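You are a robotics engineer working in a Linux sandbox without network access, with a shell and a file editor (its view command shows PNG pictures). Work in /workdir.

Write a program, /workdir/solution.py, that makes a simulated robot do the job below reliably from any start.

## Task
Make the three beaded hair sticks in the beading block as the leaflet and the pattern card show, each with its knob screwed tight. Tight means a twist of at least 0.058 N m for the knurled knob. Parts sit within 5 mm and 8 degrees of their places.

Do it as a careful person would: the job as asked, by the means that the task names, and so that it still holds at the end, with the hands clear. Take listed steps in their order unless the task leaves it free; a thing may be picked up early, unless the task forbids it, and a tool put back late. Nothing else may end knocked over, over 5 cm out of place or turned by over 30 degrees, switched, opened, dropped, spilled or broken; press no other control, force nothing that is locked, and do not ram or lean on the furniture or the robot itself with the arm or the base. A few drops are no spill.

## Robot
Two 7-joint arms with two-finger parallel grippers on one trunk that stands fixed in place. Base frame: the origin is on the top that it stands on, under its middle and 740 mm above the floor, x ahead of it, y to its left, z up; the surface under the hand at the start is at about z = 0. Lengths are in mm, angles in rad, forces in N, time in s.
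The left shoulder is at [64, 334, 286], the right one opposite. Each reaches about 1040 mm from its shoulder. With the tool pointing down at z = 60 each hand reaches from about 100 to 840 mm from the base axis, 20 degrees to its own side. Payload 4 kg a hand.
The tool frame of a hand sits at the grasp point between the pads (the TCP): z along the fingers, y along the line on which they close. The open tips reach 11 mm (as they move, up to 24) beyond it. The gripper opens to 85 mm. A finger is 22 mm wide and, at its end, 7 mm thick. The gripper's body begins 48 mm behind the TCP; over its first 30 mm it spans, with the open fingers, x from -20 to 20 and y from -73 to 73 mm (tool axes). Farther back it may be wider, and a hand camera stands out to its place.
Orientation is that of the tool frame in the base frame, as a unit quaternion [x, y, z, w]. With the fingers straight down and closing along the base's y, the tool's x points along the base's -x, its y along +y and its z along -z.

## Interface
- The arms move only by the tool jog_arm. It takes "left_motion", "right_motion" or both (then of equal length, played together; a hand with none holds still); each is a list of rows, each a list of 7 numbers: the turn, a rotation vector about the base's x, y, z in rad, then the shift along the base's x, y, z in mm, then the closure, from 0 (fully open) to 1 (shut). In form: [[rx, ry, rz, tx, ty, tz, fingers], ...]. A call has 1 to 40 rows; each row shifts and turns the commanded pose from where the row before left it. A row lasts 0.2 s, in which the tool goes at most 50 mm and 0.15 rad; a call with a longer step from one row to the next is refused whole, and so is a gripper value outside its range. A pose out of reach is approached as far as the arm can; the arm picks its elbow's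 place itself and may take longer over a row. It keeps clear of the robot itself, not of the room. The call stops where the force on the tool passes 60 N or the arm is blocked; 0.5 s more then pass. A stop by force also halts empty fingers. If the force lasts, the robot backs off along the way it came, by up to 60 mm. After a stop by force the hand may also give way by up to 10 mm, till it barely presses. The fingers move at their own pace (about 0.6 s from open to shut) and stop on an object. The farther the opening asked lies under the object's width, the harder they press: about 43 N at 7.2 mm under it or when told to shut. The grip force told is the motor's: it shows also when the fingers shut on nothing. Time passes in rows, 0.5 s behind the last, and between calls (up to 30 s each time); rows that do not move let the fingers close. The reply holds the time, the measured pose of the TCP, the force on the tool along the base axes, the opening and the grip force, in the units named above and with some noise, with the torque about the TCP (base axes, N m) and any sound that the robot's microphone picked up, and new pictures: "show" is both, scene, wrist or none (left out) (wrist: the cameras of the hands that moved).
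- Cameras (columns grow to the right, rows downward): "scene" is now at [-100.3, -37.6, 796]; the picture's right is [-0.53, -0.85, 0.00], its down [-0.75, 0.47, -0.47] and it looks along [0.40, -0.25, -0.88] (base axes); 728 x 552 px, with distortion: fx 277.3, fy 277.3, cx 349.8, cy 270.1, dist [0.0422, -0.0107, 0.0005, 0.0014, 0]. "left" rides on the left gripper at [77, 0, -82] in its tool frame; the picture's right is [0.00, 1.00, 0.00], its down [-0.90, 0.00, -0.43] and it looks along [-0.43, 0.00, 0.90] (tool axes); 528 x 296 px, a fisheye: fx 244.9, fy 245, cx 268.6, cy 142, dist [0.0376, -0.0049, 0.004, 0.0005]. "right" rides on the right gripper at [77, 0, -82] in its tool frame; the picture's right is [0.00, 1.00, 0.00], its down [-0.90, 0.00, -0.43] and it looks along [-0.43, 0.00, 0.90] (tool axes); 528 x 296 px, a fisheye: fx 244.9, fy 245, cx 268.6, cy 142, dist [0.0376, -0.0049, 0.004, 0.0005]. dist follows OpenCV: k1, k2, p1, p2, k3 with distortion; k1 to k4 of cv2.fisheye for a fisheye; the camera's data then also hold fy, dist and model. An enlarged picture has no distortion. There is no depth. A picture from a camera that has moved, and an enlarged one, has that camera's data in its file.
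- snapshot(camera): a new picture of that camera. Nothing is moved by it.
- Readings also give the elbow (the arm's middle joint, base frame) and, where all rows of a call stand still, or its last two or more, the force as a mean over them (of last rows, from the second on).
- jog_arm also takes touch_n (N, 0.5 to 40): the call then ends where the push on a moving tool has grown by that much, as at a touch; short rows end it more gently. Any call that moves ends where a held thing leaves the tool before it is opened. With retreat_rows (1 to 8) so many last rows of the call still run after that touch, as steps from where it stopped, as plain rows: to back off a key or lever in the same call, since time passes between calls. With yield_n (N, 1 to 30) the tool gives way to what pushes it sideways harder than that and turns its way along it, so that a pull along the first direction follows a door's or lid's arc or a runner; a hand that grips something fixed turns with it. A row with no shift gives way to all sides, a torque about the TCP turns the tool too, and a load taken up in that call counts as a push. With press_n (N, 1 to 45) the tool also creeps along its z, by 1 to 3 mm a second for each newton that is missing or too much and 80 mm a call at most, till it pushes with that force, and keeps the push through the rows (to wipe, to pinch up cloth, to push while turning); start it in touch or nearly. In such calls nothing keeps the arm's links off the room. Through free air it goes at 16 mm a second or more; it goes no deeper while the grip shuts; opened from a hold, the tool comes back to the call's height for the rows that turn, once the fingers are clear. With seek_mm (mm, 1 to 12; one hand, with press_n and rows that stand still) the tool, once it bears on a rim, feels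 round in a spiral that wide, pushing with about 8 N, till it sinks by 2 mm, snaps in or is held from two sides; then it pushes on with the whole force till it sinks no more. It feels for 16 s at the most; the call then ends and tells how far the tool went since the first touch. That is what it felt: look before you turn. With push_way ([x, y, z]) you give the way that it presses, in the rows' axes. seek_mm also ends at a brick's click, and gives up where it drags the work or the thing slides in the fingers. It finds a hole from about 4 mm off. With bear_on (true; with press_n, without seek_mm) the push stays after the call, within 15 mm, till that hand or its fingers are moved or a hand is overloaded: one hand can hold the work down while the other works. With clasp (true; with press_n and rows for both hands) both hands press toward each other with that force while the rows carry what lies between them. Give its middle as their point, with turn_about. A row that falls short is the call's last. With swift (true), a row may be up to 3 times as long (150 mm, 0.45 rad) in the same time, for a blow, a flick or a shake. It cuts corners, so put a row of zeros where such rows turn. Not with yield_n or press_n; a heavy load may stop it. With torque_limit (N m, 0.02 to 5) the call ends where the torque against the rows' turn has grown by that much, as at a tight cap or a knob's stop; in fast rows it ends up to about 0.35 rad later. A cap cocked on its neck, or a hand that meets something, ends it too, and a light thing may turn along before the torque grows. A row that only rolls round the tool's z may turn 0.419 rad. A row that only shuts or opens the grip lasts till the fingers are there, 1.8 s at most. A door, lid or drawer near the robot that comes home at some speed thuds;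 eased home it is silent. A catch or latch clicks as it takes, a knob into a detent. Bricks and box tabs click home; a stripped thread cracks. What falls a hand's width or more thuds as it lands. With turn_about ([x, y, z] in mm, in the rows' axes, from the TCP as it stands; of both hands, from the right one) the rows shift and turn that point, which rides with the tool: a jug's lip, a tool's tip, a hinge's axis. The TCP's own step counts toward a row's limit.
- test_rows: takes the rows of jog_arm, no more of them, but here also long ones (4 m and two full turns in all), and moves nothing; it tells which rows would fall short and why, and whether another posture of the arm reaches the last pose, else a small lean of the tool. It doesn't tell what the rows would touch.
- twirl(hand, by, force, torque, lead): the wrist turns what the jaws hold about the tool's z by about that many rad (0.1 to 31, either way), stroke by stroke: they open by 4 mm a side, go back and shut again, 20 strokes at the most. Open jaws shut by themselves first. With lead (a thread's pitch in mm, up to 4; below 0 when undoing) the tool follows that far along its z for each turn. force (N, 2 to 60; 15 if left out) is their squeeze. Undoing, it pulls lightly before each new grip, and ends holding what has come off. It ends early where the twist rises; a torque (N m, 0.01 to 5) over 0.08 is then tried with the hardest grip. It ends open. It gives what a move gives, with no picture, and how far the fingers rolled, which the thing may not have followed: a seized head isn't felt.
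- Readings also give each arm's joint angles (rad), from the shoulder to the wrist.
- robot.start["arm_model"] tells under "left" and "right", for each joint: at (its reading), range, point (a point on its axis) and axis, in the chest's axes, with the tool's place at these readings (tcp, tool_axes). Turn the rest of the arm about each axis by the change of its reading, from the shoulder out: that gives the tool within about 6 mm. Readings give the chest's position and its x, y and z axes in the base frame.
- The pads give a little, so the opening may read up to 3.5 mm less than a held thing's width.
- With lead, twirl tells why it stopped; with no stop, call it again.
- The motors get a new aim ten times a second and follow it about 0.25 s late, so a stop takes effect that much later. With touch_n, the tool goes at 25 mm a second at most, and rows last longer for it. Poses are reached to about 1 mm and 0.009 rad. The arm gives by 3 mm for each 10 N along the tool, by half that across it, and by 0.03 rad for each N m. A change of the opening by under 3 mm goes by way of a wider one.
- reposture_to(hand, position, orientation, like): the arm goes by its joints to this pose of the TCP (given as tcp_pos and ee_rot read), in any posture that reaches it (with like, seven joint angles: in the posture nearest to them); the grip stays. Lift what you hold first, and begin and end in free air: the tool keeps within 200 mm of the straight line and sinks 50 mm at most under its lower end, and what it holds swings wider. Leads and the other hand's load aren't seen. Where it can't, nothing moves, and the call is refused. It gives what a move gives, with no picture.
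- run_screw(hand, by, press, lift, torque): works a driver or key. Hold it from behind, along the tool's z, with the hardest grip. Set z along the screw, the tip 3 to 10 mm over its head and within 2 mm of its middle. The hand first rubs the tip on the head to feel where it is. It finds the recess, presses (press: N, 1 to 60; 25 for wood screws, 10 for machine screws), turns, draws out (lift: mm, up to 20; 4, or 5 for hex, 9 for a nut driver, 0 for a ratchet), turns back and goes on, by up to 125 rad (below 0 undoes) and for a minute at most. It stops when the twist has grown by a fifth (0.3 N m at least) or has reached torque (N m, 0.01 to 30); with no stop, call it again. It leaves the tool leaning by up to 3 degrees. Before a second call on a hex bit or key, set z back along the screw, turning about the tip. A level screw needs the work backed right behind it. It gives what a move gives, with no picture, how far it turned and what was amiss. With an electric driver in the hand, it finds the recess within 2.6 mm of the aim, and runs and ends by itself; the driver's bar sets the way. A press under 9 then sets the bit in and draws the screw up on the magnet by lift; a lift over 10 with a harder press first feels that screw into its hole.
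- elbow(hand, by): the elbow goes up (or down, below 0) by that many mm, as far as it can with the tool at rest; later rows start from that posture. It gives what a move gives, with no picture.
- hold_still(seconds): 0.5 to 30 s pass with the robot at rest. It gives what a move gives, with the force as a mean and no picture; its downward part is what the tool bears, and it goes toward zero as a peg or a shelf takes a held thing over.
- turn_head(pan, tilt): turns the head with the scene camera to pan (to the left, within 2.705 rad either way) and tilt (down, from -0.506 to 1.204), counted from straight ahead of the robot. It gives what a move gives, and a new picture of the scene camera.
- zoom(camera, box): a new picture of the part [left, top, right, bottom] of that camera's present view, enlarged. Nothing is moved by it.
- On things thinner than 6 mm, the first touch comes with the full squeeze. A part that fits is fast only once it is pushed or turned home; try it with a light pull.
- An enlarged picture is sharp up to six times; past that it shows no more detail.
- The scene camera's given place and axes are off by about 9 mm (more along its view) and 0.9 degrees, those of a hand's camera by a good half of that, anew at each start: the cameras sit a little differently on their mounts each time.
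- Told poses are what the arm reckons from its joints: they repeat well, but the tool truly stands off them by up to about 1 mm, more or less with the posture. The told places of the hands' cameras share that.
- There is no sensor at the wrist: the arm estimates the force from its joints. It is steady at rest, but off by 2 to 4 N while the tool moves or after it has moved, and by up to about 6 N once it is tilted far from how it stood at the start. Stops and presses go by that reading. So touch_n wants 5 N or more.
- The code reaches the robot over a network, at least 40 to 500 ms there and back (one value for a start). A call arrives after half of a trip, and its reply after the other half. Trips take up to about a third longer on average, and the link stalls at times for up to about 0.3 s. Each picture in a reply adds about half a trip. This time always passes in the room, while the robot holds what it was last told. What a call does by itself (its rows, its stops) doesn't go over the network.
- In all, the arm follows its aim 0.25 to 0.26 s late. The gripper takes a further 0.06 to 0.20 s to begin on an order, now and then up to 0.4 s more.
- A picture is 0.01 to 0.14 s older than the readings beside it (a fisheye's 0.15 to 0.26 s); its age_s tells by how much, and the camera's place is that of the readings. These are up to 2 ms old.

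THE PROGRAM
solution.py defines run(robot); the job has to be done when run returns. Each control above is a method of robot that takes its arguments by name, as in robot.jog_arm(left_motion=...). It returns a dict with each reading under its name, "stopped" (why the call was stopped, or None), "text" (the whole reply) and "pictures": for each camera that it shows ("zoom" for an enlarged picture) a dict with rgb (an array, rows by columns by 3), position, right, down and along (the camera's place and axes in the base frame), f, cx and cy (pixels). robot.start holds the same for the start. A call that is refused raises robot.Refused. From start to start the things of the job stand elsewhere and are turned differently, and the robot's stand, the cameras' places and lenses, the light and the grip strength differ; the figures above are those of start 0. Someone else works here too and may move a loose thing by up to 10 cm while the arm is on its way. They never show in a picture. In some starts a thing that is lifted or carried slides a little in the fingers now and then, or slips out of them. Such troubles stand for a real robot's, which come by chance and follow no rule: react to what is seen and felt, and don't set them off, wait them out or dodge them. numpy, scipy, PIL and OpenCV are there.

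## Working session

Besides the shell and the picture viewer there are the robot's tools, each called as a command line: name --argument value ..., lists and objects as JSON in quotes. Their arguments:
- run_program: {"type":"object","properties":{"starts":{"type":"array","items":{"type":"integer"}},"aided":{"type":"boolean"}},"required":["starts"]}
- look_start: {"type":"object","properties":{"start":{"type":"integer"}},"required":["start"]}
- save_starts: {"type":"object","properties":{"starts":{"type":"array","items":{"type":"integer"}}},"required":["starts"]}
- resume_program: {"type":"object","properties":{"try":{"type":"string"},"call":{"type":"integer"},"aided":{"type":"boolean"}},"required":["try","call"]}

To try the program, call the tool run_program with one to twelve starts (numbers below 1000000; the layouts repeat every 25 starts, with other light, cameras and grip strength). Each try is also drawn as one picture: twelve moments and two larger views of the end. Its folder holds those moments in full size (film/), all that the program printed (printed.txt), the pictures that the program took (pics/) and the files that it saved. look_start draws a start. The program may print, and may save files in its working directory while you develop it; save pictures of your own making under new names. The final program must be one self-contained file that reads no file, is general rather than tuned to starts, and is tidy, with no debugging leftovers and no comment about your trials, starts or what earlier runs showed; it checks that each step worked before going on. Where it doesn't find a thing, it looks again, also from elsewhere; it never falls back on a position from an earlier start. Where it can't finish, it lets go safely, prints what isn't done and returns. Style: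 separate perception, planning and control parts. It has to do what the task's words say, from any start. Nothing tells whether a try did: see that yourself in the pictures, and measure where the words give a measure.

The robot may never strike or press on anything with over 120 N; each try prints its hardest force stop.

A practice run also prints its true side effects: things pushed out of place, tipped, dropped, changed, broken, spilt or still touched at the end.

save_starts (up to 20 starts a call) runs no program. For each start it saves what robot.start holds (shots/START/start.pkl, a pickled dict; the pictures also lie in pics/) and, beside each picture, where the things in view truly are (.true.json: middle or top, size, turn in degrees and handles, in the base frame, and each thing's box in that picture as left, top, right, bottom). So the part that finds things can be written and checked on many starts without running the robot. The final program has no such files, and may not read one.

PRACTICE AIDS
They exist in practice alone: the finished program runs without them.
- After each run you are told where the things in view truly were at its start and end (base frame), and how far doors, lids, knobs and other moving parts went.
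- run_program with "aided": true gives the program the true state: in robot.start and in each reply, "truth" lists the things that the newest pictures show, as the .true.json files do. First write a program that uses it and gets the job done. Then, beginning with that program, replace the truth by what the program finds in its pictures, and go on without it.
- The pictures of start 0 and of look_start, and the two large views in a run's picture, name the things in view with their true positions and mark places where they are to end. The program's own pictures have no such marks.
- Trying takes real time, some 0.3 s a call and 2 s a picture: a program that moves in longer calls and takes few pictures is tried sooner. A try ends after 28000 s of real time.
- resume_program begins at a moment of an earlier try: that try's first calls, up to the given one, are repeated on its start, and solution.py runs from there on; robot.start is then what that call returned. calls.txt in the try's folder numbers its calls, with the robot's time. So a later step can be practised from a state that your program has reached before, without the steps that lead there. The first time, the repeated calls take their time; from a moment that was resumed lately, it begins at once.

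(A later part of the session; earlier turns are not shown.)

resume_program --try "037_start64" --call 713 --aided true

```text
start 64: the program ran to its end; ended at 1970 s after 257 calls; force stops 0; side effects: none; picture: runs/040_start64/film.png
truly, at the start (base frame, mm): hair stick middle [29.0, -210.0, 20.0], turned 45.0 degrees; cube bead middle [218.0, -421.0, 7.0], turned -88.0 degrees; disc bead middle [363.0, -539.0, 13.0], turned -159.0 degrees; barrel bead middle [405.0, -697.0, 7.0], turned 69.0 degrees; hexagon bead middle [404.0, -765.0, 6.0], turned 174.0 degrees; hair stick middle [63.0, -176.0, 20.0], turned 45.0 degrees; barrel bead middle [533.0, -464.0, 7.0], turned 74.0 degrees; hexagon bead middle [241.0, -496.0, 6.0], turned 7.0 degrees; cube bead middle [262.0, -612.0, 7.0], turned 111.0 degrees; disc bead middle [427.0, -565.0, 13.0], turned 145.0 degrees; hair stick middle [97.0, -142.0, 20.0], turned 45.0 degrees; disc bead middle [588.0, -751.0, 5.0], turned 26.0 degrees; cube bead middle [558.0, -429.0, 7.0], turned -126.0 degrees; hexagon bead middle [301.0, -416.0, 6.0], turned -42.0 degrees; barrel bead middle [459.0, -347.0, 7.0], turned 79.0 degrees; knurled knob middle [423.0, -412.0, 8.0], turned 80.0 degrees
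truly, at the end (base frame, mm): hair stick middle [277.0, -333.0, 89.0], turned -52.0 degrees; cube bead middle [225.0, -279.0, 124.0], turned -132.0 degrees; disc bead middle [330.0, -386.0, 121.0], turned -109.0 degrees; barrel bead middle [225.0, -279.0, 147.0], turned 144.0 degrees; hexagon bead middle [278.0, -335.0, 137.0], turned -159.0 degrees; hair stick middle [330.0, -386.0, 89.0], turned -28.0 degrees; barrel bead middle [278.0, -334.0, 124.0], turned 92.0 degrees; hexagon bead middle [225.0, -279.0, 160.0], turned 164.0 degrees; cube bead middle [278.0, -335.0, 150.0], turned 110.0 degrees; disc bead middle [278.0, -335.0, 161.0], turned 152.0 degrees; hair stick middle [224.0, -279.0, 89.0], turned -58.0 degrees; disc bead middle [225.0, -279.0, 135.0], turned 86.0 degrees; cube bead middle [330.0, -387.0, 133.0], turned -40.0 degrees; hexagon bead middle [330.0, -387.0, 146.0], turned -11.0 degrees; barrel bead middle [331.0, -387.0, 159.0], turned 65.0 degrees; knurled knob middle [279.0, -335.0, 173.0], turned 44.0 degrees
trying again: the right hand fell short
stick 1 is done
stick 2 is done
stick 3 is done
```

```bash
cd /workdir; cat dev/o1.txt | cut -c1-175; grep -v "run_down<screw_on<add_knob$" runs/040_start64/log.txt | grep -v -E "hold_ |zoom |test_ " | cut -c1-210 | sed -n '14,200p'
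```

```text
share 0.15734265734265734
[436.  66.] az 135 l -48 g  9 roll -3.47 1.45 q7  1.01 2.7s | az  79 l -39 g  7 roll -0.58 0.90 q7 -1.88 3.0s | az  90 l -45 g 10 roll -3.45 1.47 q7  0.99 2.5s
[443.  66.] az 120 l -45 g  8 roll -3.47 1.45 q7  1.01 2.7s | az 101 l -39 g  7 roll -1.16 0.23 q7 -1.30 2.8s | az  90 l -45 g  4 roll -3.45 1.47 q7  0.99 2.4s
[425.  66.] az 139 l -48 g  7 roll -3.47 1.45 q7  1.01 2.5s | az  75 l -45 g  6 roll -3.52 1.40 q7  1.06 2.7s | az  94 l -45 g 10 roll -3.45 1.47 q7  0.99 2.4s
[506.  65.] az 128 l -45 g  9 roll -3.47 1.45 q7  1.01 2.7s | az 101 l -39 g  6 roll -1.16 0.23 q7 -1.30 2.9s | az  94 l -39 g  5 roll -0.56 0.91 q7 -1.90 2.7s
[470.  65.] az 105 l -45 g 10 roll -3.47 1.45 q7  1.01 2.9s | az 109 l -45 g  2 roll -3.52 1.40 q7  1.06 2.5s | az  97 l -39 g  6 roll -0.56 1.00 q7 -1.90 2.6s
[398.  64.] az 139 l -48 g 10 roll -3.47 1.45 q7  1.01 2.6s | az  79 l -45 g 10 roll -3.52 1.40 q7  1.06 2.7s | az  97 l -45 g 10 roll -3.45 1.47 q7  0.99 2.4s
[403.  63.] az 116 l -45 g  9 roll -3.47 1.45 q7  1.01 2.7s | az  75 l -45 g  6 roll -3.52 1.40 q7  1.06 2.6s | az  90 l -45 g 10 roll -3.45 1.47 q7  0.99 2.4s
[466.  63.] az 113 l -45 g  7 roll -3.47 1.45 q7  1.01 2.8s | az 101 l -39 g  7 roll -1.16 0.23 q7 -1.30 2.8s | az 101 l -39 g  5 roll -0.56 1.08 q7 -1.90 2.5s
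[403.  62.] az 116 l -45 g  8 roll -3.47 1.45 q7  1.01 2.7s | az  75 l -45 g  6 roll -3.52 1.40 q7  1.06 2.6s | az  90 l -45 g 10 roll -3.45 1.47 q7  0.99 2.5s
[458.  62.] az 105 l -45 g  8 roll -3.47 1.45 q7  1.01 2.9s | az 109 l -45 g -1 roll -3.52 1.40 q7  1.06 3.3s | az 101 l -39 g  5 roll -0.56 1.08 q7 -1.90 2.7s
[402.  62.] az 120 l -45 g  6 roll -3.47 1.45 q7  1.01 2.6s | az  75 l -45 g  6 roll -3.52 1.40 q7  1.06 2.6s | az  94 l -45 g 10 roll -3.45 1.47 q7  0.99 2.3s
[426.  62.] az 116 l -45 g  8 roll -3.47 1.45 q7  1.01 2.7s | az  79 l -39 g  5 roll -0.58 0.90 q7 -1.88 3.0s | az  90 l -45 g 10 roll -3.45 1.47 q7  0.99 2.4s
[501.  62.] az 105 l -45 g 10 roll -3.47 1.45 q7  1.01 2.9s | az 109 l -45 g  2 roll -3.52 1.40 q7  1.06 2.6s | az 101 l -39 g  4 roll -0.56 1.08 q7 -1.90 2.7s
[462.  61.] az 105 l -45 g  8 roll -3.47 1.45 q7  1.01 2.8s | az 109 l -45 g -1 roll -3.52 1.40 q7  1.06 2.9s | az  97 l -36 g  9 roll -0.48 0.75 q7 -1.90 2.1s
[474.  61.] az 124 l -45 g  6 roll -3.47 1.45 q7  1.01 2.8s | az 105 l -39 g  3 roll -1.42 0.05 q7 -1.04 3.1s | az 101 l -39 g  3 roll -0.56 1.08 q7 -1.90 2.7s
[433.  60.] az 113 l -45 g 10 roll -3.47 1.45 q7  1.01 3.0s | az 101 l -39 g  4 roll -1.16 0.23 q7 -1.30 3.2s | az  97 l -39 g 10 roll -0.56 1.00 q7 -1.90 2.7s
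[427.  60.] az 120 l -45 g 10 roll -3.47 1.45 q7  1.01 2.7s | az 105 l -39 g  3 roll -1.42 0.05 q7 -1.04 3.0s | az  90 l -45 g 10 roll -3.45 1.47 q7  0.99 2.4s
[403.  60.] az 120 l -45 g  9 roll -3.47 1.45 q7  1.01 2.7s | az  75 l -45 g  6 roll -3.52 1.40 q7  1.06 2.8s | az  94 l -45 g 10 roll -3.45 1.47 q7  0.99 2.6s
[462.  57.] az 120 l -45 g  7 roll -3.47 1.45 q7  1.01 2.8s | az 105 l -39 g  3 roll -1.42 0.05 q7 -1.04 3.4s | az  97 l -36 g  8 roll -0.48 0.75 q7 -1.90 2.3s
[492.  57.] az 109 l -45 g 10 roll -3.47 1.45 q7  1.01 3.2s | az 109 l -45 g -1 roll -3.52 1.40 q7  1.06 3.2s | az 101 l -36 g  5 roll -0.48 0.83 q7 -1.90 2.3s
[446.  57.] az 135 l -48 g 10 roll -3.47 1.45 q7  1.01 2.7s | az 101 l -36 g  5 roll -1.16 0.07 q7 -1.30 2.9s | az  90 l -45 g  3 roll -3.45 1.47 q7  0.99 3.0s
[508.  55.] az 120 l -45 g  9 roll -3.47 1.45 q7  1.01 2.8s | az 101 l -39 g  4 roll -1.16 0.23 q7 -1.30 3.5s | az 101 l -36 g  4 roll -0.48 0.83 q7 -1.90 2.7s
[474.  54.] az 135 l -48 g 10 roll -3.47 1.45 q7  1.01 3.1s | az 101 l -36 g  4 roll -1.16 0.07 q7 -1.30 3.3s | az 101 l -36 g  4 roll -0.48 0.83 q7 -1.90 2.7s
[405.  53.] az 128 l -45 g  8 roll -3.47 1.45 q7  1.01 3.6s | az  75 l -45 g  6 roll -3.52 1.40 q7  1.06 3.1s | az  94 l -45 g 10 roll -3.45 1.47 q7  0.99 3.0s
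[404.  52.] az 124 l -45 g 10 roll -3.47 1.45 q7  1.01 3.1s | az  75 l -45 g  4 roll -3.52 1.40 q7  1.06 2.9s | az  90 l -45 g 10 roll -3.45 1.47 q7  0.99 2.6s
[395.  52.] az 135 l -48 g 10 roll -3.47 1.45 q7  1.01 2.8s | az  79 l -45 g  9 roll -3.52 1.40 q7  1.06 2.9s | az  94 l -45 g 10 roll -3.45 1.47 q7  0.99 2.6s
[477.  52.] az 113 l -45 g  7 roll -3.47 1.45 q7  1.01 3.0s | az 105 l -39 g  3 roll -1.42 0.05 q7 -1.04 3.2s | az  97 l -33 g  6 roll -0.83 0.07 q7 -1.63 2.4s
[396.  51.] az 135 l -48 g 10 roll -3.47 1.45 q7  1.01 2.8s | az  75 l -45 g  6 roll -3.52 1.40 q7  1.06 2.9s | az  94 l -45 g 10 roll -3.45 1.47 q7  0.99 2.5s
[474.  48.] az 120 l -45 g  9 roll -3.47 1.45 q7  1.01 2.8s | az 101 l -36 g  4 roll -1.16 0.07 q7 -1.30 3.0s | az  97 l -33 g  4 roll -0.83 0.07 q7 -1.63 2.3s
[411.  46.] az 124 l -45 g 10 roll -3.47 1.45 q7  1.01 2.8s | az  79 l -36 g  3 roll -0.58 0.73 q7 -1.88 3.0s | az  90 l -42 g 10 roll -1.36 0.12 q7 -1.10 2.7s
[502.  45.] az 120 l -45 g  8 roll -3.47 1.45 q7  1.01 2.8s | az 101 l -36 g  5 roll -1.16 0.07 q7 -1.30 2.9s | az 101 l -33 g  2 roll -0.83 0.15 q7 -1.63 2.1s
[433.  43.] az 124 l -45 g  6 roll -3.47 1.45 q7  1.01 2.9s | az 101 l -33 g  2 roll -0.82 0.17 q7 -1.56 2.6s | az  97 l -36 g  8 roll -0.48 0.75 q7 -1.90 2.0s
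[397.  42.] az 135 l -48 g  9 roll -3.47 1.45 q7  1.01 2.6s | az  75 l -45 g  6 roll -3.52 1.40 q7  1.06 2.7s | az  94 l -45 g 10 roll -3.45 1.47 q7  0.99 2.4s
[462.  42.] az 124 l -45 g 10 roll -3.47 1.45 q7  1.01 2.8s | az 101 l -33 g  4 roll -0.82 0.17 q7 -1.56 2.5s | az 101 l -33 g  1 roll -0.83 0.15 q7 -1.63 2.0s
[492.  42.] az 116 l -45 g 10 roll -3.47 1.45 q7  1.01 2.9s | az 101 l -36 g  5 roll -1.16 0.07 q7 -1.30 2.9s | az 105 l -33 g -0 roll -0.75 0.23 q7 -1.63 2.1s
[480.  41.] az 128 l -45 g 10 roll -3.47 1.45 q7  1.01 2.9s | az 101 l -33 g  4 roll -0.82 0.17 q7 -1.56 2.6s | az 105 l -33 g -2 roll -0.75 0.23 q7 -1.63 2.1s
[448.  41.] az 128 l -45 g 10 roll -3.47 1.45 q7  1.01 2.9s | az 101 l -33 g  2 roll -0.82 0.17 q7 -1.56 2.6s | az  94 l -36 g  4 roll -0.56 0.67 q7 -1.90 2.6s
[498.  36.] az 139 l -48 g 10 roll -3.47 1.45 q7  1.01 2.8s | az 105 l -33 g -0 roll -0.74 0.25 q7 -1.56 2.5s | ----------------------------------------------
[399.  32.] az 154 l -48 g 10 roll -3.47 1.45 q7  1.01 2.8s | az  75 l -45 g  6 roll -3.52 1.40 q7  1.06 2.8s | az  94 l -45 g 10 roll -3.45 1.47 q7  0.99 2.5s
[479.  29.] az 135 l -48 g  9 roll -3.47 1.45 q7  1.01 2.7s | ---------------------------------------------- | ----------------------------------------------
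[442.  27.] az 154 l -48 g 10 roll -3.47 1.45 q7  1.01 2.8s | ---------------------------------------------- | az  97 l -33 g  5 roll -0.83 0.07 q7 -1.63 2.3s
[487.  23.] az 135 l -48 g 10 roll -3.47 1.45 q7  1.01 2.8s | ---------------------------------------------- | ----------------------------------------------
[395.  22.] az 154 l -48 g 10 roll -3.47 1.45 q7  1.01 2.7s | az  75 l -45 g  5 roll -3.52 1.40 q7  1.06 2.8s | az  90 l -45 g 10 roll -3.45 1.47 q7  0.99 2.5s
[410.  22.] az 139 l -48 g  9 roll -3.47 1.45 q7  1.01 2.7s | ---------------------------------------------- | az  90 l -45 g 10 roll -3.45 1.47 q7  0.99 2.5s
[435.  17.] az 139 l -48 g  8 roll -3.47 1.45 q7  1.01 2.8s | ---------------------------------------------- | ----------------------------------------------
      * measure_part ('brass', array([591.1,   9.1,   7.5]), ('brass', 'q=0.61 at=[590.9   9.    7.5] axis=[0.0, 0.0, 1.0]'), 'TRUE knurled knob [590.4   7.8   8. ] tilt 0 yaw 80.0')
  17 t=1314.9 cpu= 0.0 jog_a r [2] [591.    9.1  81.3] o=26.0 g=0 F=[ 0.2 -1.2 -1.5] glide<reach<take<go_for<fetch<add_knob
  18 t=1318.1 cpu= 0.0 jog_a r [12, 8] [590.8   9.4  26.3] o=26.0 g=0 F=[ 0.3 -2.  -0.4] feel_to<pick_up<take<go_for<fetch<add_knob
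  19 t=1319.5 cpu= 0.0 jog_a r [1] [590.6   9.4  26. ] o=13.6 g=24 F=[ 0.9 -1.8 -0.3] grip<pick_up<take<go_for<fetch<add_knob
  20 t=1321.5 cpu= 0.0 jog_a r [6] [590.6   9.1 196.9] o=13.6 g=24 F=[-0.2 -1.3 -2.1] glide<pick_up<take<go_for<fetch<add_knob
  22 t=1323.5 cpu= 0.0 jog_a r [4] [701.9 -69.4  89.4] o=13.6 g=23 F=[-1.1 -0.5 -0.3] glide<reach<go_to<add_knob
  23 t=1331.2 cpu= 2.0 repos l [] [418.8  25.1 259.8] o=60.0 g=0 F=[ 1.1  0.4 -0.6] q=[0.94, 0.72, 0.02, 1.11, -0.6, 1.17, -1.71] dq=0.02 reach<add_knob
  25 t=1333.0 cpu= 0.0 jog_a l [1] [418.6  25.2 259.6] o=20.0 g=0 F=[ 1.4  0.4 -0.2] open_to<reach<add_knob
  26 t=1335.3 cpu= 0.0 jog_a l [4] [426.8 -19.1 110.2] o=20.0 g=0 F=[ 1.5  0.4 -2. ] glide<reach<add_knob
  27 t=1338.1 cpu= 0.0 jog_a l [6, 10] [430.6 -33.4  88.8] o=20.0 g=0 F=[ 0.8  0.1 -0.4] feel_to<add_knob
  28 t=1341.7 cpu= 0.5 repos r [] [431.3 -39.5 261. ] o=13.6 g=23 F=[ 1.4 -1.2 -1.4] q=[-0.76, -0.19, -0.6, 2.15, -0.12, 1.16, -1.88] dq=0.03 reach<come_over<screw_on<add_knob
  30 t=1343.2 cpu= 0.0 jog_a r [1] [429.6 -35.6 226.3] o=13.6 g=24 F=[-0.8 -0.5 -0.7] glide<sight<put_on<start<screw_on<add_knob
      * measure_held (array([ 0.4,  0. , 18.5]), 'q=0.62 at=[-0.2 -0.5 18.5] axis=[0.0, 0.0, -1.0]', array([430.1, -35.4, 207.8]), 'TRUE knurled knob [429.9 -36.8 208. ] tilt 0 yaw 65.0')
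      * measure_tip (array([433.7, -33.1, 173. ]), array([  2.5,   6.7, 123. ]), 'TRUE hair stick [431.3 -38.2  89. ] tilt 3 yaw -30.0')
  33 t=1347.0 cpu= 0.3 jog_a r [4] [434.4 -35.  206.1] o=13.6 g=24 F=[-4.1 -4.8  7. ] glide<line_up<put_on<start<screw_on<add_knob
  34 t=1348.2 cpu= 0.0 jog_a r [1] [434.1 -34.  206.4] o=13.6 g=24 F=[-2.  -7.2  7. ] glide<line_up<put_on<start<screw_on<add_knob
  35 t=1351.2 cpu= 0.0 jog_a r [13, 6] [433.  -34.  198.2] o=13.6 g=24 F=[-1.2 -2.5  0.3] STOP stopped in row 11 (right hand): the force on the tool change feel_to<put_on<start<screw_on<add_knob
  36 t=1352.2 cpu= 0.0 jog_a r [1] [432.7 -31.7 210.2] o=13.6 g=24 F=[ 0.5 -2.3 -1.6] glide<put_on<start<screw_on<add_knob
  37 t=1353.2 cpu= 0.0 jog_a r [1] [428.4 -35.  225.4] o=13.6 g=24 F=[ 0.8 -1.7 -1.1] glide<sight<put_on<start<screw_on<add_knob
      * measure_held (array([-0.2, -0.5, 17.7]), 'q=0.58 at=[ 0.5 -0.3 17.7] axis=[0.0, 0.0, -1.0]', array([428.7, -35.3, 207.4]), 'TRUE knurled knob [428.5 -35.4 207. ] tilt 1 yaw 65.0')
      * measure_tip (array([432.9, -33.4, 173. ]), array([  1.7,   6.4, 123. ]), 'TRUE hair stick [430.6 -37.5  89. ] tilt 3 yaw -30.0')
  40 t=1356.9 cpu= 0.2 jog_a r [4] [431.6 -31.3 204.2] o=13.6 g=24 F=[-1.2 -2.7  3.9] glide<line_up<put_on<start<screw_on<add_knob
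  41 t=1358.0 cpu= 0.0 jog_a r [1] [432.2 -32.7 204.2] o=13.6 g=24 F=[-0.9 -1.8  1.4] glide<line_up<put_on<start<screw_on<add_knob
  42 t=1361.2 cpu= 0.0 jog_a r [13, 6] [431.6 -32.7 195.7] o=13.6 g=24 F=[-0.4 -3.2 -1.1] STOP stopped in row 12 (right hand): the force on the tool change feel_to<put_on<start<screw_on<add_knob
  43 t=1363.0 cpu= 0.0 jog_a r [5] [431.3 -39.  195.8] o=13.6 g=24 F=[ 0.2 -0.8 -2.1] glide<start<screw_on<add_knob
  44 t=1364.2 cpu= 0.0 jog_a l [1] [428.  -26.8  80.7] o=7.6 g=24 F=[-0.7  3.8 -0.7] grip<hold<start<screw_on<add_knob
  45 t=1365.7 cpu= 0.1 jog_a r [3] [431.6 -38.9 195.8] o=13.6 g=24 F=[ 0.9 -2.3 -1.3] glide<start<screw_on<add_knob
  46 t=1367.5 cpu= 0.0 jog_a r [10, 7] [431.4 -39.  196.9] o=13.6 g=24 F=[ 0.9  0.  -1.6] STOP stopped in row 5 (right hand): the force on the tool changed feel_to<resists_pull<start<screw_on<add_knob
  47 t=1368.5 cpu= 0.0 jog_a r [1] [431.4 -39.  196.1] o=13.6 g=23 F=[ 0.6 -0.9  0.2] glide<resists_pull<start<screw_on<add_knob
  48 t=1370.0 cpu= 0.0 jog_a r [1] [431.3 -39.  195.3] o=35.6 g=0 F=[-0.1  0.1 -0.9] open_to<brace<screw_on<add_knob
  50 t=1372.8 cpu= 0.0 jog_a l [3] [428.  -26.8  81.9] o=7.6 g=23 F=[-0.2  2.7 -1.1] bear<brace<screw_on<add_knob
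  51 t=1374.2 cpu= 0.0 jog_a l [3] [428.4 -26.9  81.7] o=7.6 g=24 F=[-1.5  4.7  0.1] bear<brace<screw_on<add_knob
  52 t=1375.6 cpu= 0.0 jog_a l [3] [428.4 -26.9  81.4] o=7.6 g=24 F=[-2.6  5.8  0.3] bear<brace<screw_on<add_knob
  53 t=1377.1 cpu= 0.0 jog_a l [3] [428.9 -27.1  81.3] o=7.6 g=24 F=[-3.5  7.5 -0.9] bear<brace<screw_on<add_knob
  54 t=1378.5 cpu= 0.0 jog_a l [3] [429.1 -27.   81.2] o=7.6 g=24 F=[-5.8  9.5 -0.6] bear<brace<screw_on<add_knob
  55 t=1379.9 cpu= 0.0 jog_a l [3] [429.5 -26.9  80.7] o=7.6 g=24 F=[-7.1 10.6 -0.2] bear<brace<screw_on<add_knob
      * is_shown (True, 'brass', 0.45, 'brass', array([438.2, -40.9, 175.9]), 'TRUE knurled knob [437.7 -43.1 177. ] tilt 3 yaw 48.0')
  93 t=1527.8 cpu= 0.1 jog_a r [4] [439.1 -41.9 194.8] o=18.9 g=0 F=[ 0.7 -2.8 -1.3] play<withstands<tighten<screw_on<add_knob
  94 t=1535.2 cpu= 0.0 twirl r [np.float64(1.3940000000000001), 60, 0.07540000000000001, 0.7] [438.  -41.4 194.5] o=21.6 g=0 F=[ 0.7 -1.6 -0.3] | fingers rolled: 1.396 twirl<withstands<tighten<screw_on<add_knob
  95 t=1537.5 cpu= 0.1 jog_a r [4] [438.8 -42.3 194.7] o=18.4 g=0 F=[ 0.1 -4.3 -1.2] play<withstands<tighten<screw_on<add_knob
  96 t=1545.1 cpu= 0.0 twirl r [np.float64(1.312), 60, 0.07540000000000001, 0.7] [438.1 -42.2 194.7] o=21.6 g=0 F=[ 0.3 -0.6 -0.8] | fingers rolled: 1.309 twirl<withstands<tighten<screw_on<add_knob
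  97 t=1546.8 cpu= 0.1 jog_a r [2] [437.9 -42.1 194.7] o=18.9 g=0 F=[ 0.2 -1.1 -1. ] play<withstands<tighten<screw_on<add_knob
  98 t=1552.8 cpu= 0.0 twirl r [np.float64(0.7939999999999998), 60, 0.07540000000000001, 0.7] [437.5 -42.1 194.6] o=21.6 g=0 F=[ 0.3 -2.3 -0.9] | fingers rolled: 0.803 twirl<withstands<tighten<screw_on<add_knob
  99 t=1555.1 cpu= 0.1 jog_a r [4] [438.3 -42.5 194.6] o=18.4 g=0 F=[ 0.5 -2.6  0.5] play<withstands<tighten<screw_on<add_knob
 100 t=1562.5 cpu= 0.0 twirl r [np.float64(1.312), 60, 0.07540000000000001, 0.7] [437.3 -41.8 194.8] o=21.2 g=0 F=[ 0.4 -2.3 -0.5] | fingers rolled: 1.309 twirl<withstands<tighten<screw_on<add_knob
 101 t=1564.8 cpu= 0.1 jog_a r [4] [438.2 -42.4 195.1] o=18.9 g=0 F=[ 0.  -4.7 -0.7] play<withstands<tighten<screw_on<add_knob
 102 t=1581.8 cpu= 0.0 twirl r [np.float64(1.312), 60, 0.07540000000000001, 0.7] [437.8 -42.6 195.3] o=21.2 g=0 F=[-1.3 -1.9 -1.4] STOP the twist at the wrist rose to the torque asked for | fingers rolled: 1.08
 103 t=1583.1 cpu= 0.1 jog_a r [1] [437.6 -42.5 195.1] o=18.9 g=0 F=[ 0.2 -1.9 -0.7] play<withstands<tighten<screw_on<add_knob
 104 t=1597.1 cpu= 0.0 twirl r [1, 60, 0.07540000000000001, 0.7] [437.4 -42.  195.1] o=21.2 g=0 F=[ 0.4 -1.4 -1.9] STOP the twist at the wrist rose to the torque asked for | fingers rolled: 0.384 twirl<withstan
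 105 t=1598.5 cpu= 0.0 jog_a r [1] [437.3 -42.1 195.1] o=36.3 g=0 F=[ 0.8 -1.6 -2. ] open_to<find_knob<screw_on<add_knob
 106 t=1600.1 cpu= 0.1 jog_a r [2] [441.2 -42.6 195.3] o=36.3 g=0 F=[  3.  -10.4  -3.5] play<find_knob<screw_on<add_knob
 109 t=1604.0 cpu= 0.0 jog_a r [4] [437.2 -42.2 195.3] o=36.3 g=0 F=[ 0.6 -1.8  0. ] play<find_knob<screw_on<add_knob
      * is_shown (True, 'brass', 0.42, 'brass', array([437.5, -42.8, 175.3]), 'TRUE knurled knob [437.  -42.4 173. ] tilt 3 yaw 42.0')
      * measure_gap (np.float64(0.7), array([437.5, -42.8, 175.3]), 'TRUE knurled knob [437.  -42.4 173. ] tilt 3 yaw 42.0')
 112 t=1607.5 cpu= 0.5 jog_a r [1] [437.1 -42.1 195.2] o=22.1 g=0 F=[ 0.7 -2.2 -0.4] open_to<screw_on<add_knob
 113 t=1608.9 cpu= 0.0 jog_a r [3] [437.4 -42.1 260.9] o=22.1 g=0 F=[ 0.1 -0.5 -2.2] glide<rise<screw_on<add_knob
 114 t=1610.9 cpu= 0.0 jog_a l [6] [428.4 -27.6  81.3] o=7.6 g=24 F=[-2.3  0.9 -1.3] ease<add_knob
 115 t=1612.4 cpu= 0.0 jog_a l [1] [427.8 -26.6  81.8] o=20.5 g=0 F=[-0.9  2.3  0.1] open_to<add_knob
 116 t=1613.6 cpu= 0.0 jog_a l [2] [426.2 -19.2 110.5] o=20.5 g=0 F=[ 0.3  0.9 -2.7] glide<add_knob
 117 t=1619.0 cpu= 0.1 repos r [] [ 551.5 -190.   239.5] o=22.3 g=0 F=[ 0.5 -0.4 -2.3] q=[-1.32, 0.16, -0.03, 2.07, -0.48, 1.22, -0.83] dq=0.03 reach<go_to<rest<add_knob
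 118 t=1620.5 cpu= 0.0 jog_a r [1] [ 551.5 -189.9  239.5] o=60.5 g=0 F=[-0.2 -0.5 -2.2] open_to<reach<go_to<rest<add_knob
 119 t=1622.8 cpu= 0.0 jog_a l [7] [417.8  25.  261.6] o=20.5 g=0 F=[ 0.5  0.5 -1.9] glide<add_knob
==== STEP add_knob [array([506.2, -39.8,  50. ])] t 1622.8
 120 t=1627.9 cpu= 0.0 repos l [] [-19.  210.1 450.5] o=20.5 g=0 F=[-0.2  0.3 -1. ] q=[1.1, -0.3, -0.02, 1.64, -0.01, 1.8, -0.34] dq=0.05 reach<go_to<rest<go_for<fetch<add_knob
 121 t=1629.3 cpu= 0.0 jog_a l [1] [-19.  210.8 450.4] o=60.5 g=0 F=[-1.1  0.4 -0.7] open_to<reach<go_to<rest<go_for<fetch<add_knob
 122 t=1634.2 cpu= 0.1 repos r [] [918.2 -12.8 207.5] o=60.5 g=0 F=[ 0.2 -1.8 -1.7] q=[-0.5, 1.0, 0.05, 0.57, -0.04, 1.58, -1.04] dq=0.05 reach<take<go_for<fetch<add_knob
 124 t=1635.9 cpu= 0.0 jog_a r [1] [918.2 -13.2 207.6] o=28.1 g=0 F=[ 0.3 -1.8 -1.6] open_to<reach<take<go_for<fetch<add_knob
      * is_shown (True, 'brass', 0.61, 'brass', array([916.9, -12.5,   7.5]), 'TRUE hair stick [507.  -37.5  89. ] tilt 3 yaw -34.0')
      * measure_part ('brass', array([918.5, -13.2,   7.1]), ('brass', 'q=0.70 at=[916.9 -12.5   7.5] axis=[0.0, 0.0, 1.0]'), 'TRUE hair stick [507.  -37.5  89. ] tilt 3 yaw -34.0')
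 128 t=1640.9 cpu= 0.0 jog_a r [1] [918.2 -13.1 207.6] o=26.0 g=0 F=[ 0.6 -1.9 -1.4] open_to<reach<take<go_for<fetch<add_knob
 129 t=1642.6 cpu= 0.0 jog_a r [3] [917.4 -13.   81.3] o=26.0 g=0 F=[-0.2 -1.6 -1.8] glide<reach<take<go_for<fetch<add_knob
      * is_shown (True, 'brass', 0.63, 'brass', array([916.8, -12.6,   7.5]), 'TRUE hair stick [507.  -37.5  89. ] tilt 3 yaw -34.0')
      * measure_part ('brass', array([916.9, -12.5,   7.5]), ('brass', 'q=0.71 at=[916.8 -12.6   7.5] axis=[0.0, 0.0, 1.0]'), 'TRUE hair stick [507.  -37.5  89. ] tilt 3 yaw -34.0')
 133 t=1647.1 cpu= 0.0 jog_a r [1] [917.5 -12.9  81.6] o=26.0 g=0 F=[ 0.4 -1.5 -1.5] glide<reach<take<go_for<fetch<add_knob
 134 t=1650.4 cpu= 0.0 jog_a r [12, 8] [917.1 -12.7  25.7] o=26.0 g=0 F=[ 0.7 -1.8 -0.9] feel_to<pick_up<take<go_for<fetch<add_knob
 135 t=1651.8 cpu= 0.0 jog_a r [1] [917.3 -12.7  26.1] o=13.1 g=24 F=[ 0.6 -1.8 -1.3] grip<pick_up<take<go_for<fetch<add_knob
 136 t=1653.8 cpu= 0.0 jog_a r [6] [916.6 -12.2 196.5] o=13.1 g=23 F=[-1.1 -1.7 -1.7] glide<pick_up<take<go_for<fetch<add_knob
 137 t=1658.0 cpu= 0.0 repos r [] [701.5 -69.1  89.9] o=13.1 g=24 F=[ 0.4 -3.2 -0.2] q=[-0.52, 0.59, -0.02, 1.83, 0.02, 0.72, -0.82] dq=0.02 reach<go_to<add_knob
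 138 t=1664.6 cpu= 1.5 repos l [] [501.9  28.6 259.3] o=60.5 g=0 F=[ 2.3  0.8 -0.3] q=[0.88, 1.09, -0.01, 0.4, -0.61, 1.55, -1.75] dq=0.02 reach<add_knob
 140 t=1666.4 cpu= 0.0 jog_a l [1] [501.8  28.5 259.6] o=20.5 g=0 F=[ 2.4  1.  -0.2] open_to<reach<add_knob
 141 t=1668.0 cpu= 0.0 jog_a l [4] [505.5 -16.9 110.3] o=20.5 g=0 F=[ 1.4  1.  -0.2] glide<reach<add_knob
 142 t=1670.0 cpu= 0.0 jog_a l [6, 10] [506.1 -33.2  87.3] o=20.5 g=0 F=[0.4 1.6 0.8] feel_to<add_knob
   REFUSED reposture_to right reach<come_over<screw_on<add_knob [506.2 -40.3 261.1] [-1.71, -0.14, -1.36, 2.04, -0.15, 1.14, -1.94] it found no way there; nothing moved
 143 t=1673.9 cpu= 0.0 repos r [] [620.8 -39.9 235.2] o=13.1 g=24 F=[ 0.9 -1.3 -2.3] q=[-1.06, 0.24, -0.62, 1.91, -0.07, 0.94, -1.36] dq=0.07 reach<come_over<screw_on<add_knob
   REFUSED reposture_to right reach<come_over<screw_on<add_knob [506.2 -40.3 261.1] [-1.71, -0.14, -1.36, 2.04, -0.15, 1.14, -1.94] it found no way there; nothing moved
 144 t=1676.2 cpu= 0.0 repos r [] [568.3 -36.4 270.4] o=13.1 g=24 F=[ 0.9 -2.  -3.4] q=[-1.31, 0.08, -0.91, 1.96, -0.09, 1.03, -1.66] dq=0.08 reach<come_over<screw_on<add_knob
 145 t=1678.8 cpu= 0.0 repos r [] [506.4 -40.3 260.7] o=13.1 g=24 F=[ 0.2 -2.2 -1.2] q=[-1.93, -0.13, -1.54, 2.01, -0.14, 1.14, -1.9] dq=0.22 reach<come_over<screw_on<add_knob
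 147 t=1680.2 cpu= 0.0 jog_a r [1] [506.  -36.6 226.2] o=13.1 g=24 F=[-0.1 -1.2 -0.7] glide<sight<put_on<start<screw_on<add_knob
      * measure_held (array([-0.4,  0. , 18.6]), 'q=0.64 at=[-1.1 -0.3 18.6] axis=[-0.0, -0.0, -1.0]', array([506.3, -35.5, 207.6]), 'TRUE barrel bead [509.8 -36.1 159. ] tilt 3 yaw 65.0')
      * measure_tip (array([510.6, -35.1, 173. ]), array([  4.4,   4.8, 123. ]), 'TRUE hair stick [507.  -37.5  89. ] tilt 3 yaw -34.0')
 150 t=1683.8 cpu= 0.2 jog_a r [4] [510.1 -36.5 204.4] o=13.1 g=24 F=[-1.3 -2.6 -1.8] glide<line_up<put_on<start<screw_on<add_knob
 151 t=1686.9 cpu= 0.0 jog_a r [13, 6] [510.2 -36.7 196.1] o=13.1 g=24 F=[-1.2 -2.   0.8] STOP stopped in row 11 (right hand): the force on the tool change feel_to<put_on<start<screw_on<add_knob
 152 t=1688.6 cpu= 0.0 jog_a r [4] [505.9 -40.  196.2] o=13.1 g=24 F=[ 0.9 -1.9  0. ] glide<start<screw_on<add_knob
 153 t=1690.2 cpu= 0.0 jog_a l [1] [505.1 -33.   87.3] o=7.1 g=24 F=[-0.8  2.7  0. ] grip<hold<start<screw_on<add_knob
 154 t=1691.9 cpu= 0.1 jog_a r [4] [506.  -39.9 196.2] o=13.1 g=24 F=[-1.2 -3.3 -1.1] glide<start<screw_on<add_knob
 155 t=1693.9 cpu= 0.0 jog_a r [10, 7] [505.9 -40.2 198.4] o=13.1 g=24 F=[-0.8 -2.  -1.7] STOP stopped in row 6 (right hand): the force on the tool changed feel_to<resists_pull<start<screw_on<add_knob
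 156 t=1694.9 cpu= 0.0 jog_a r [1] [505.7 -40.2 196.7] o=13.1 g=24 F=[-0.5 -1.8  1.2] glide<resists_pull<start<screw_on<add_knob
 157 t=1696.4 cpu= 0.0 jog_a r [1] [506.9 -41.9 196.2] o=36.3 g=0 F=[-1.6 -5.   0.8] open_to<brace<screw_on<add_knob
 159 t=1699.1 cpu= 0.0 jog_a l [3] [505.2 -31.1  90.1] o=7.1 g=24 F=[-0.1  7.7 -2.1] bear<brace<screw_on<add_knob
 160 t=1700.6 cpu= 0.0 jog_a l [3] [505.4 -31.2  90. ] o=7.1 g=24 F=[-1.2  9.5 -1.5] bear<brace<screw_on<add_knob
 161 t=1702.0 cpu= 0.0 jog_a l [3] [505.7 -31.8  89.9] o=7.1 g=24 F=[-3.2 13.4 -0.2] bear<brace<screw_on<add_knob
 162 t=1703.5 cpu= 0.0 jog_a l [3] [505.9 -32.   89.7] o=7.1 g=24 F=[-4.5 14.1  0.3] bear<brace<screw_on<add_knob
 163 t=1705.0 cpu= 0.0 jog_a l [3] [506.1 -32.2  89.5] o=7.1 g=23 F=[-5.1 14.5  0. ] bear<brace<screw_on<add_knob
 164 t=1706.4 cpu= 0.0 jog_a l [3] [506.7 -32.2  89.2] o=7.6 g=24 F=[-6.5 18.3  1. ] bear<brace<screw_on<add_knob
      * is_shown (True, 'brass', 0.45, 'brass', array([516. , -39.9, 177. ]), 'TRUE barrel bead [511.9 -41.  160. ] tilt 3 yaw 71.0')
 172 t=1722.2 cpu= 0.0 jog_a r [1] [505.5 -36.1 194.6] o=27.1 g=14 F=[-18.1  23.5   7.8] open_to<screw_on<add_knob
 173 t=1723.6 cpu= 0.0 jog_a r [3] [519.9 -39.8 261.2] o=21.6 g=0 F=[-0.1 -0.7 -3.2] glide<rise<screw_on<add_knob
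 174 t=1725.7 cpu= 0.0 jog_a l [6] [505.2 -33.   89.2] o=7.6 g=24 F=[ 2.7  1.3 -2.9] ease<add_knob
 175 t=1727.0 cpu= 0.0 jog_a l [1] [505.2 -33.   89.3] o=20.5 g=0 F=[ 3.1  0.1 -1.8] open_to<add_knob
 176 t=1728.2 cpu= 0.0 jog_a l [2] [504.  -16.3 111.4] o=20.5 g=0 F=[ 1.1 -0.5 -2.7] glide<add_knob
 177 t=1731.8 cpu= 0.0 repos r [] [ 551.  -189.5  240.2] o=21.6 g=0 F=[ 1.3 -1.  -1.2] q=[-1.95, 0.24, -0.77, 2.05, -0.35, 1.15, -1.0] dq=0.06 reach<go_to<rest<add_knob
 178 t=1733.3 cpu= 0.0 jog_a r [1] [ 551.  -189.4  240.3] o=60.7 g=0 F=[ 0.8 -0.9 -0.7] open_to<reach<go_to<rest<add_knob
 179 t=1735.6 cpu= 0.0 jog_a l [7] [500.9  28.4 260.6] o=20.5 g=0 F=[ 2.   0.9 -2.3] glide<add_knob
PRINT trying again: the right hand fell short
 180 t=1739.8 cpu= 0.0 repos r [] [701.1 -69.9  89.5] o=60.5 g=0 F=[-2.1 -1.4 -0.8] q=[-0.72, 0.62, -0.3, 1.82, 0.26, 0.74, -1.03] dq=0.04 reach<go_to<add_knob
 181 t=1740.8 cpu= 0.0 jog_a r [1] [701.  -70.1  89.7] o=60.5 g=0 F=[-2.1 -1.3 -0.2] open_to<reach<go_to<add_knob
 183 t=1744.3 cpu= 0.0 jog_a l [4] [504.2 -17.5 111.4] o=20.5 g=0 F=[ 1.6  0.7 -0.9] glide<reach<add_knob
 184 t=1746.3 cpu= 0.0 jog_a l [6, 10] [504.6 -33.4  88.8] o=20.5 g=0 F=[-0.4  0.6 -0.2] feel_to<add_knob
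 185 t=1751.3 cpu= 0.9 repos r [] [505.9 -40.9 260.9] o=60.7 g=0 F=[ 0.6 -1.8 -0.6] q=[-1.9, -0.12, -1.53, 2.01, -0.13, 1.14, -1.93] dq=0.20 reach<come_over<screw_on<add_knob
 187 t=1753.1 cpu= 0.0 jog_a r [1] [506.  -40.9 261. ] o=21.6 g=0 F=[ 0.7 -1.9 -0.9] open_to<reach<come_over<screw_on<add_knob
 188 t=1754.5 cpu= 0.0 jog_a l [1] [504.7 -32.8  89.3] o=7.1 g=25 F=[-0.3 -0.2 -0.6] grip<hold<screw_on<add_knob
 189 t=1755.8 cpu= 0.0 jog_a r [1] [506.  -40.9 261. ] o=36.8 g=0 F=[-0.1 -1.7 -1.6] open_to<brace<screw_on<add_knob
 191 t=1758.6 cpu= 0.0 jog_a l [3] [505.2 -33.   89.5] o=7.1 g=23 F=[-1.7  1.3 -0.7] bear<brace<screw_on<add_knob
 192 t=1760.0 cpu= 0.0 jog_a l [3] [505.3 -33.   89.5] o=7.1 g=24 F=[-3.   2.5 -0.6] bear<brace<screw_on<add_knob
 193 t=1761.4 cpu= 0.0 jog_a l [3] [506.2 -32.9  89.6] o=7.1 g=24 F=[-4.7  6.8  0.8] bear<brace<screw_on<add_knob
 194 t=1762.8 cpu= 0.0 jog_a l [3] [506.4 -32.9  89.5] o=7.1 g=24 F=[-5.8  8.3  1.4] bear<brace<screw_on<add_knob
 195 t=1764.3 cpu= 0.0 jog_a l [3] [506.6 -33.   89.5] o=7.1 g=24 F=[-6.8 10.3  2.3] bear<brace<screw_on<add_knob
      * is_shown (True, 'brass', 0.48, 'brass', array([511.6, -45.3, 179.1]), 'TRUE barrel bead [509.8 -44.5 159. ] tilt 3 yaw 70.0')
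 231 t=1889.4 cpu= 0.1 jog_a r [4] [513.1 -45.5 194.7] o=18.9 g=0 F=[-1.  -4.1 -1.5] play<withstands<tighten<screw_on<add_knob
 232 t=1897.8 cpu= 0.0 twirl r [np.float64(1.722), 60, 0.07540000000000001, 0.7] [511.9 -45.4 195.3] o=21.2 g=0 F=[-1.5 -3.8 -2.2] | fingers rolled: 1.728 twirl<withstands<tighten<screw_on<add_knob
 233 t=1899.9 cpu= 0.1 jog_a r [5] [512.  -45.5 195.3] o=18.4 g=0 F=[-0.2 -6.1 -2.6] play<withstands<tighten<screw_on<add_knob
 234 t=1907.5 cpu= 0.0 twirl r [np.float64(1.722), 60, 0.07540000000000001, 0.7] [512.2 -44.9 195.6] o=19.6 g=0 F=[-1.  -3.3 -1.5] | fingers rolled: 1.728 twirl<withstands<tighten<screw_on<add_knob
 235 t=1909.6 cpu= 0.1 jog_a r [5] [512.8 -45.4 195.5] o=19.1 g=0 F=[-1.4 -3.3 -1.3] play<withstands<tighten<screw_on<add_knob
 236 t=1926.0 cpu= 0.0 twirl r [np.float64(1.6400000000000001), 60, 0.07540000000000001, 0.7] [513.1 -44.  195.6] o=21.2 g=0 F=[-0.4 -2.  -1.4] STOP the twist at the wrist rose to the torque asked for | fingers
 237 t=1927.6 cpu= 0.1 jog_a r [1] [513.  -43.5 195.7] o=18.9 g=0 F=[ 1.6 -1.8 -1. ] play<withstands<tighten<screw_on<add_knob
 238 t=1940.0 cpu= 0.0 twirl r [1, 60, 0.07540000000000001, 0.7] [512.7 -43.1 195.6] o=21.2 g=0 F=[-0.2 -2.2 -1.3] STOP the twist at the wrist rose to the torque asked for | fingers rolled: 0.035 twirl<withstan
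 239 t=1941.2 cpu= 0.0 jog_a r [1] [512.  -44.2 195. ] o=35.6 g=0 F=[-3.2 -2.8 -2.2] open_to<find_knob<screw_on<add_knob
 240 t=1942.4 cpu= 0.1 jog_a r [1] [514.6 -45.5 195.4] o=35.6 g=0 F=[-1.8 -6.7 -1.6] play<find_knob<screw_on<add_knob
 243 t=1946.2 cpu= 0.0 jog_a r [4] [508.8 -44.5 195.9] o=36.8 g=2 F=[-11.6   1.8   1.6] play<find_knob<screw_on<add_knob
      * is_shown (True, 'brass', 0.53, 'brass', array([514.4, -33.5, 172.9]), 'TRUE barrel bead [511.9 -35.4 159. ] tilt 4 yaw 62.0')
      * measure_gap (np.float64(-0.5), array([514.4, -33.5, 172.9]), 'TRUE barrel bead [511.9 -35.4 159. ] tilt 4 yaw 62.0')
 246 t=1949.7 cpu= 0.4 jog_a r [1] [511.7 -43.  195.7] o=22.3 g=0 F=[-5.9  0.9 -0.6] open_to<screw_on<add_knob
 247 t=1951.2 cpu= 0.0 jog_a r [3] [512.7 -42.9 260.9] o=22.1 g=0 F=[ 0.8 -1.7 -3. ] glide<rise<screw_on<add_knob
 248 t=1953.2 cpu= 0.0 jog_a l [6] [505.1 -32.7  88.6] o=7.1 g=24 F=[ 1.4  0.4 -0.9] ease<add_knob
 249 t=1954.4 cpu= 0.0 jog_a l [1] [505.2 -32.7  89. ] o=20.5 g=0 F=[ 2.4 -0.3 -1.3] open_to<add_knob
 250 t=1955.8 cpu= 0.0 jog_a l [2] [504.2 -17.  111.3] o=20.5 g=0 F=[-0.1  1.  -0.3] glide<add_knob
 251 t=1959.5 cpu= 0.0 repos r [] [ 551.5 -189.6  239.9] o=22.1 g=0 F=[ 2.4  0.1 -1.1] q=[-1.35, 0.16, -0.06, 2.07, -0.48, 1.22, -0.83] dq=0.06 reach<go_to<rest<add_knob
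 252 t=1961.0 cpu= 0.0 jog_a r [1] [ 551.5 -189.7  240. ] o=60.0 g=0 F=[ 2.   0.4 -2. ] open_to<reach<go_to<rest<add_knob
 253 t=1963.4 cpu= 0.0 jog_a l [7] [500.8  27.9 261.2] o=20.5 g=0 F=[ 0.3  0.6 -0.7] glide<add_knob
 254 t=1968.6 cpu= 0.0 repos l [] [-18.8 210.3 450.1] o=20.5 g=0 F=[0.  0.2 0.4] q=[1.1, -0.29, -0.03, 1.63, -0.01, 1.8, -0.34] dq=0.05 reach<go_to<rest<clear_away<exp<run
 255 t=1970.0 cpu= 0.0 jog_a l [1] [-18.7 210.6 449.9] o=60.5 g=0 F=[0.2 1.2 0.2] open_to<reach<go_to<rest<clear_away<exp<run
PRINT stick 1 is done
PRINT stick 2 is done
PRINT stick 3 is done
```

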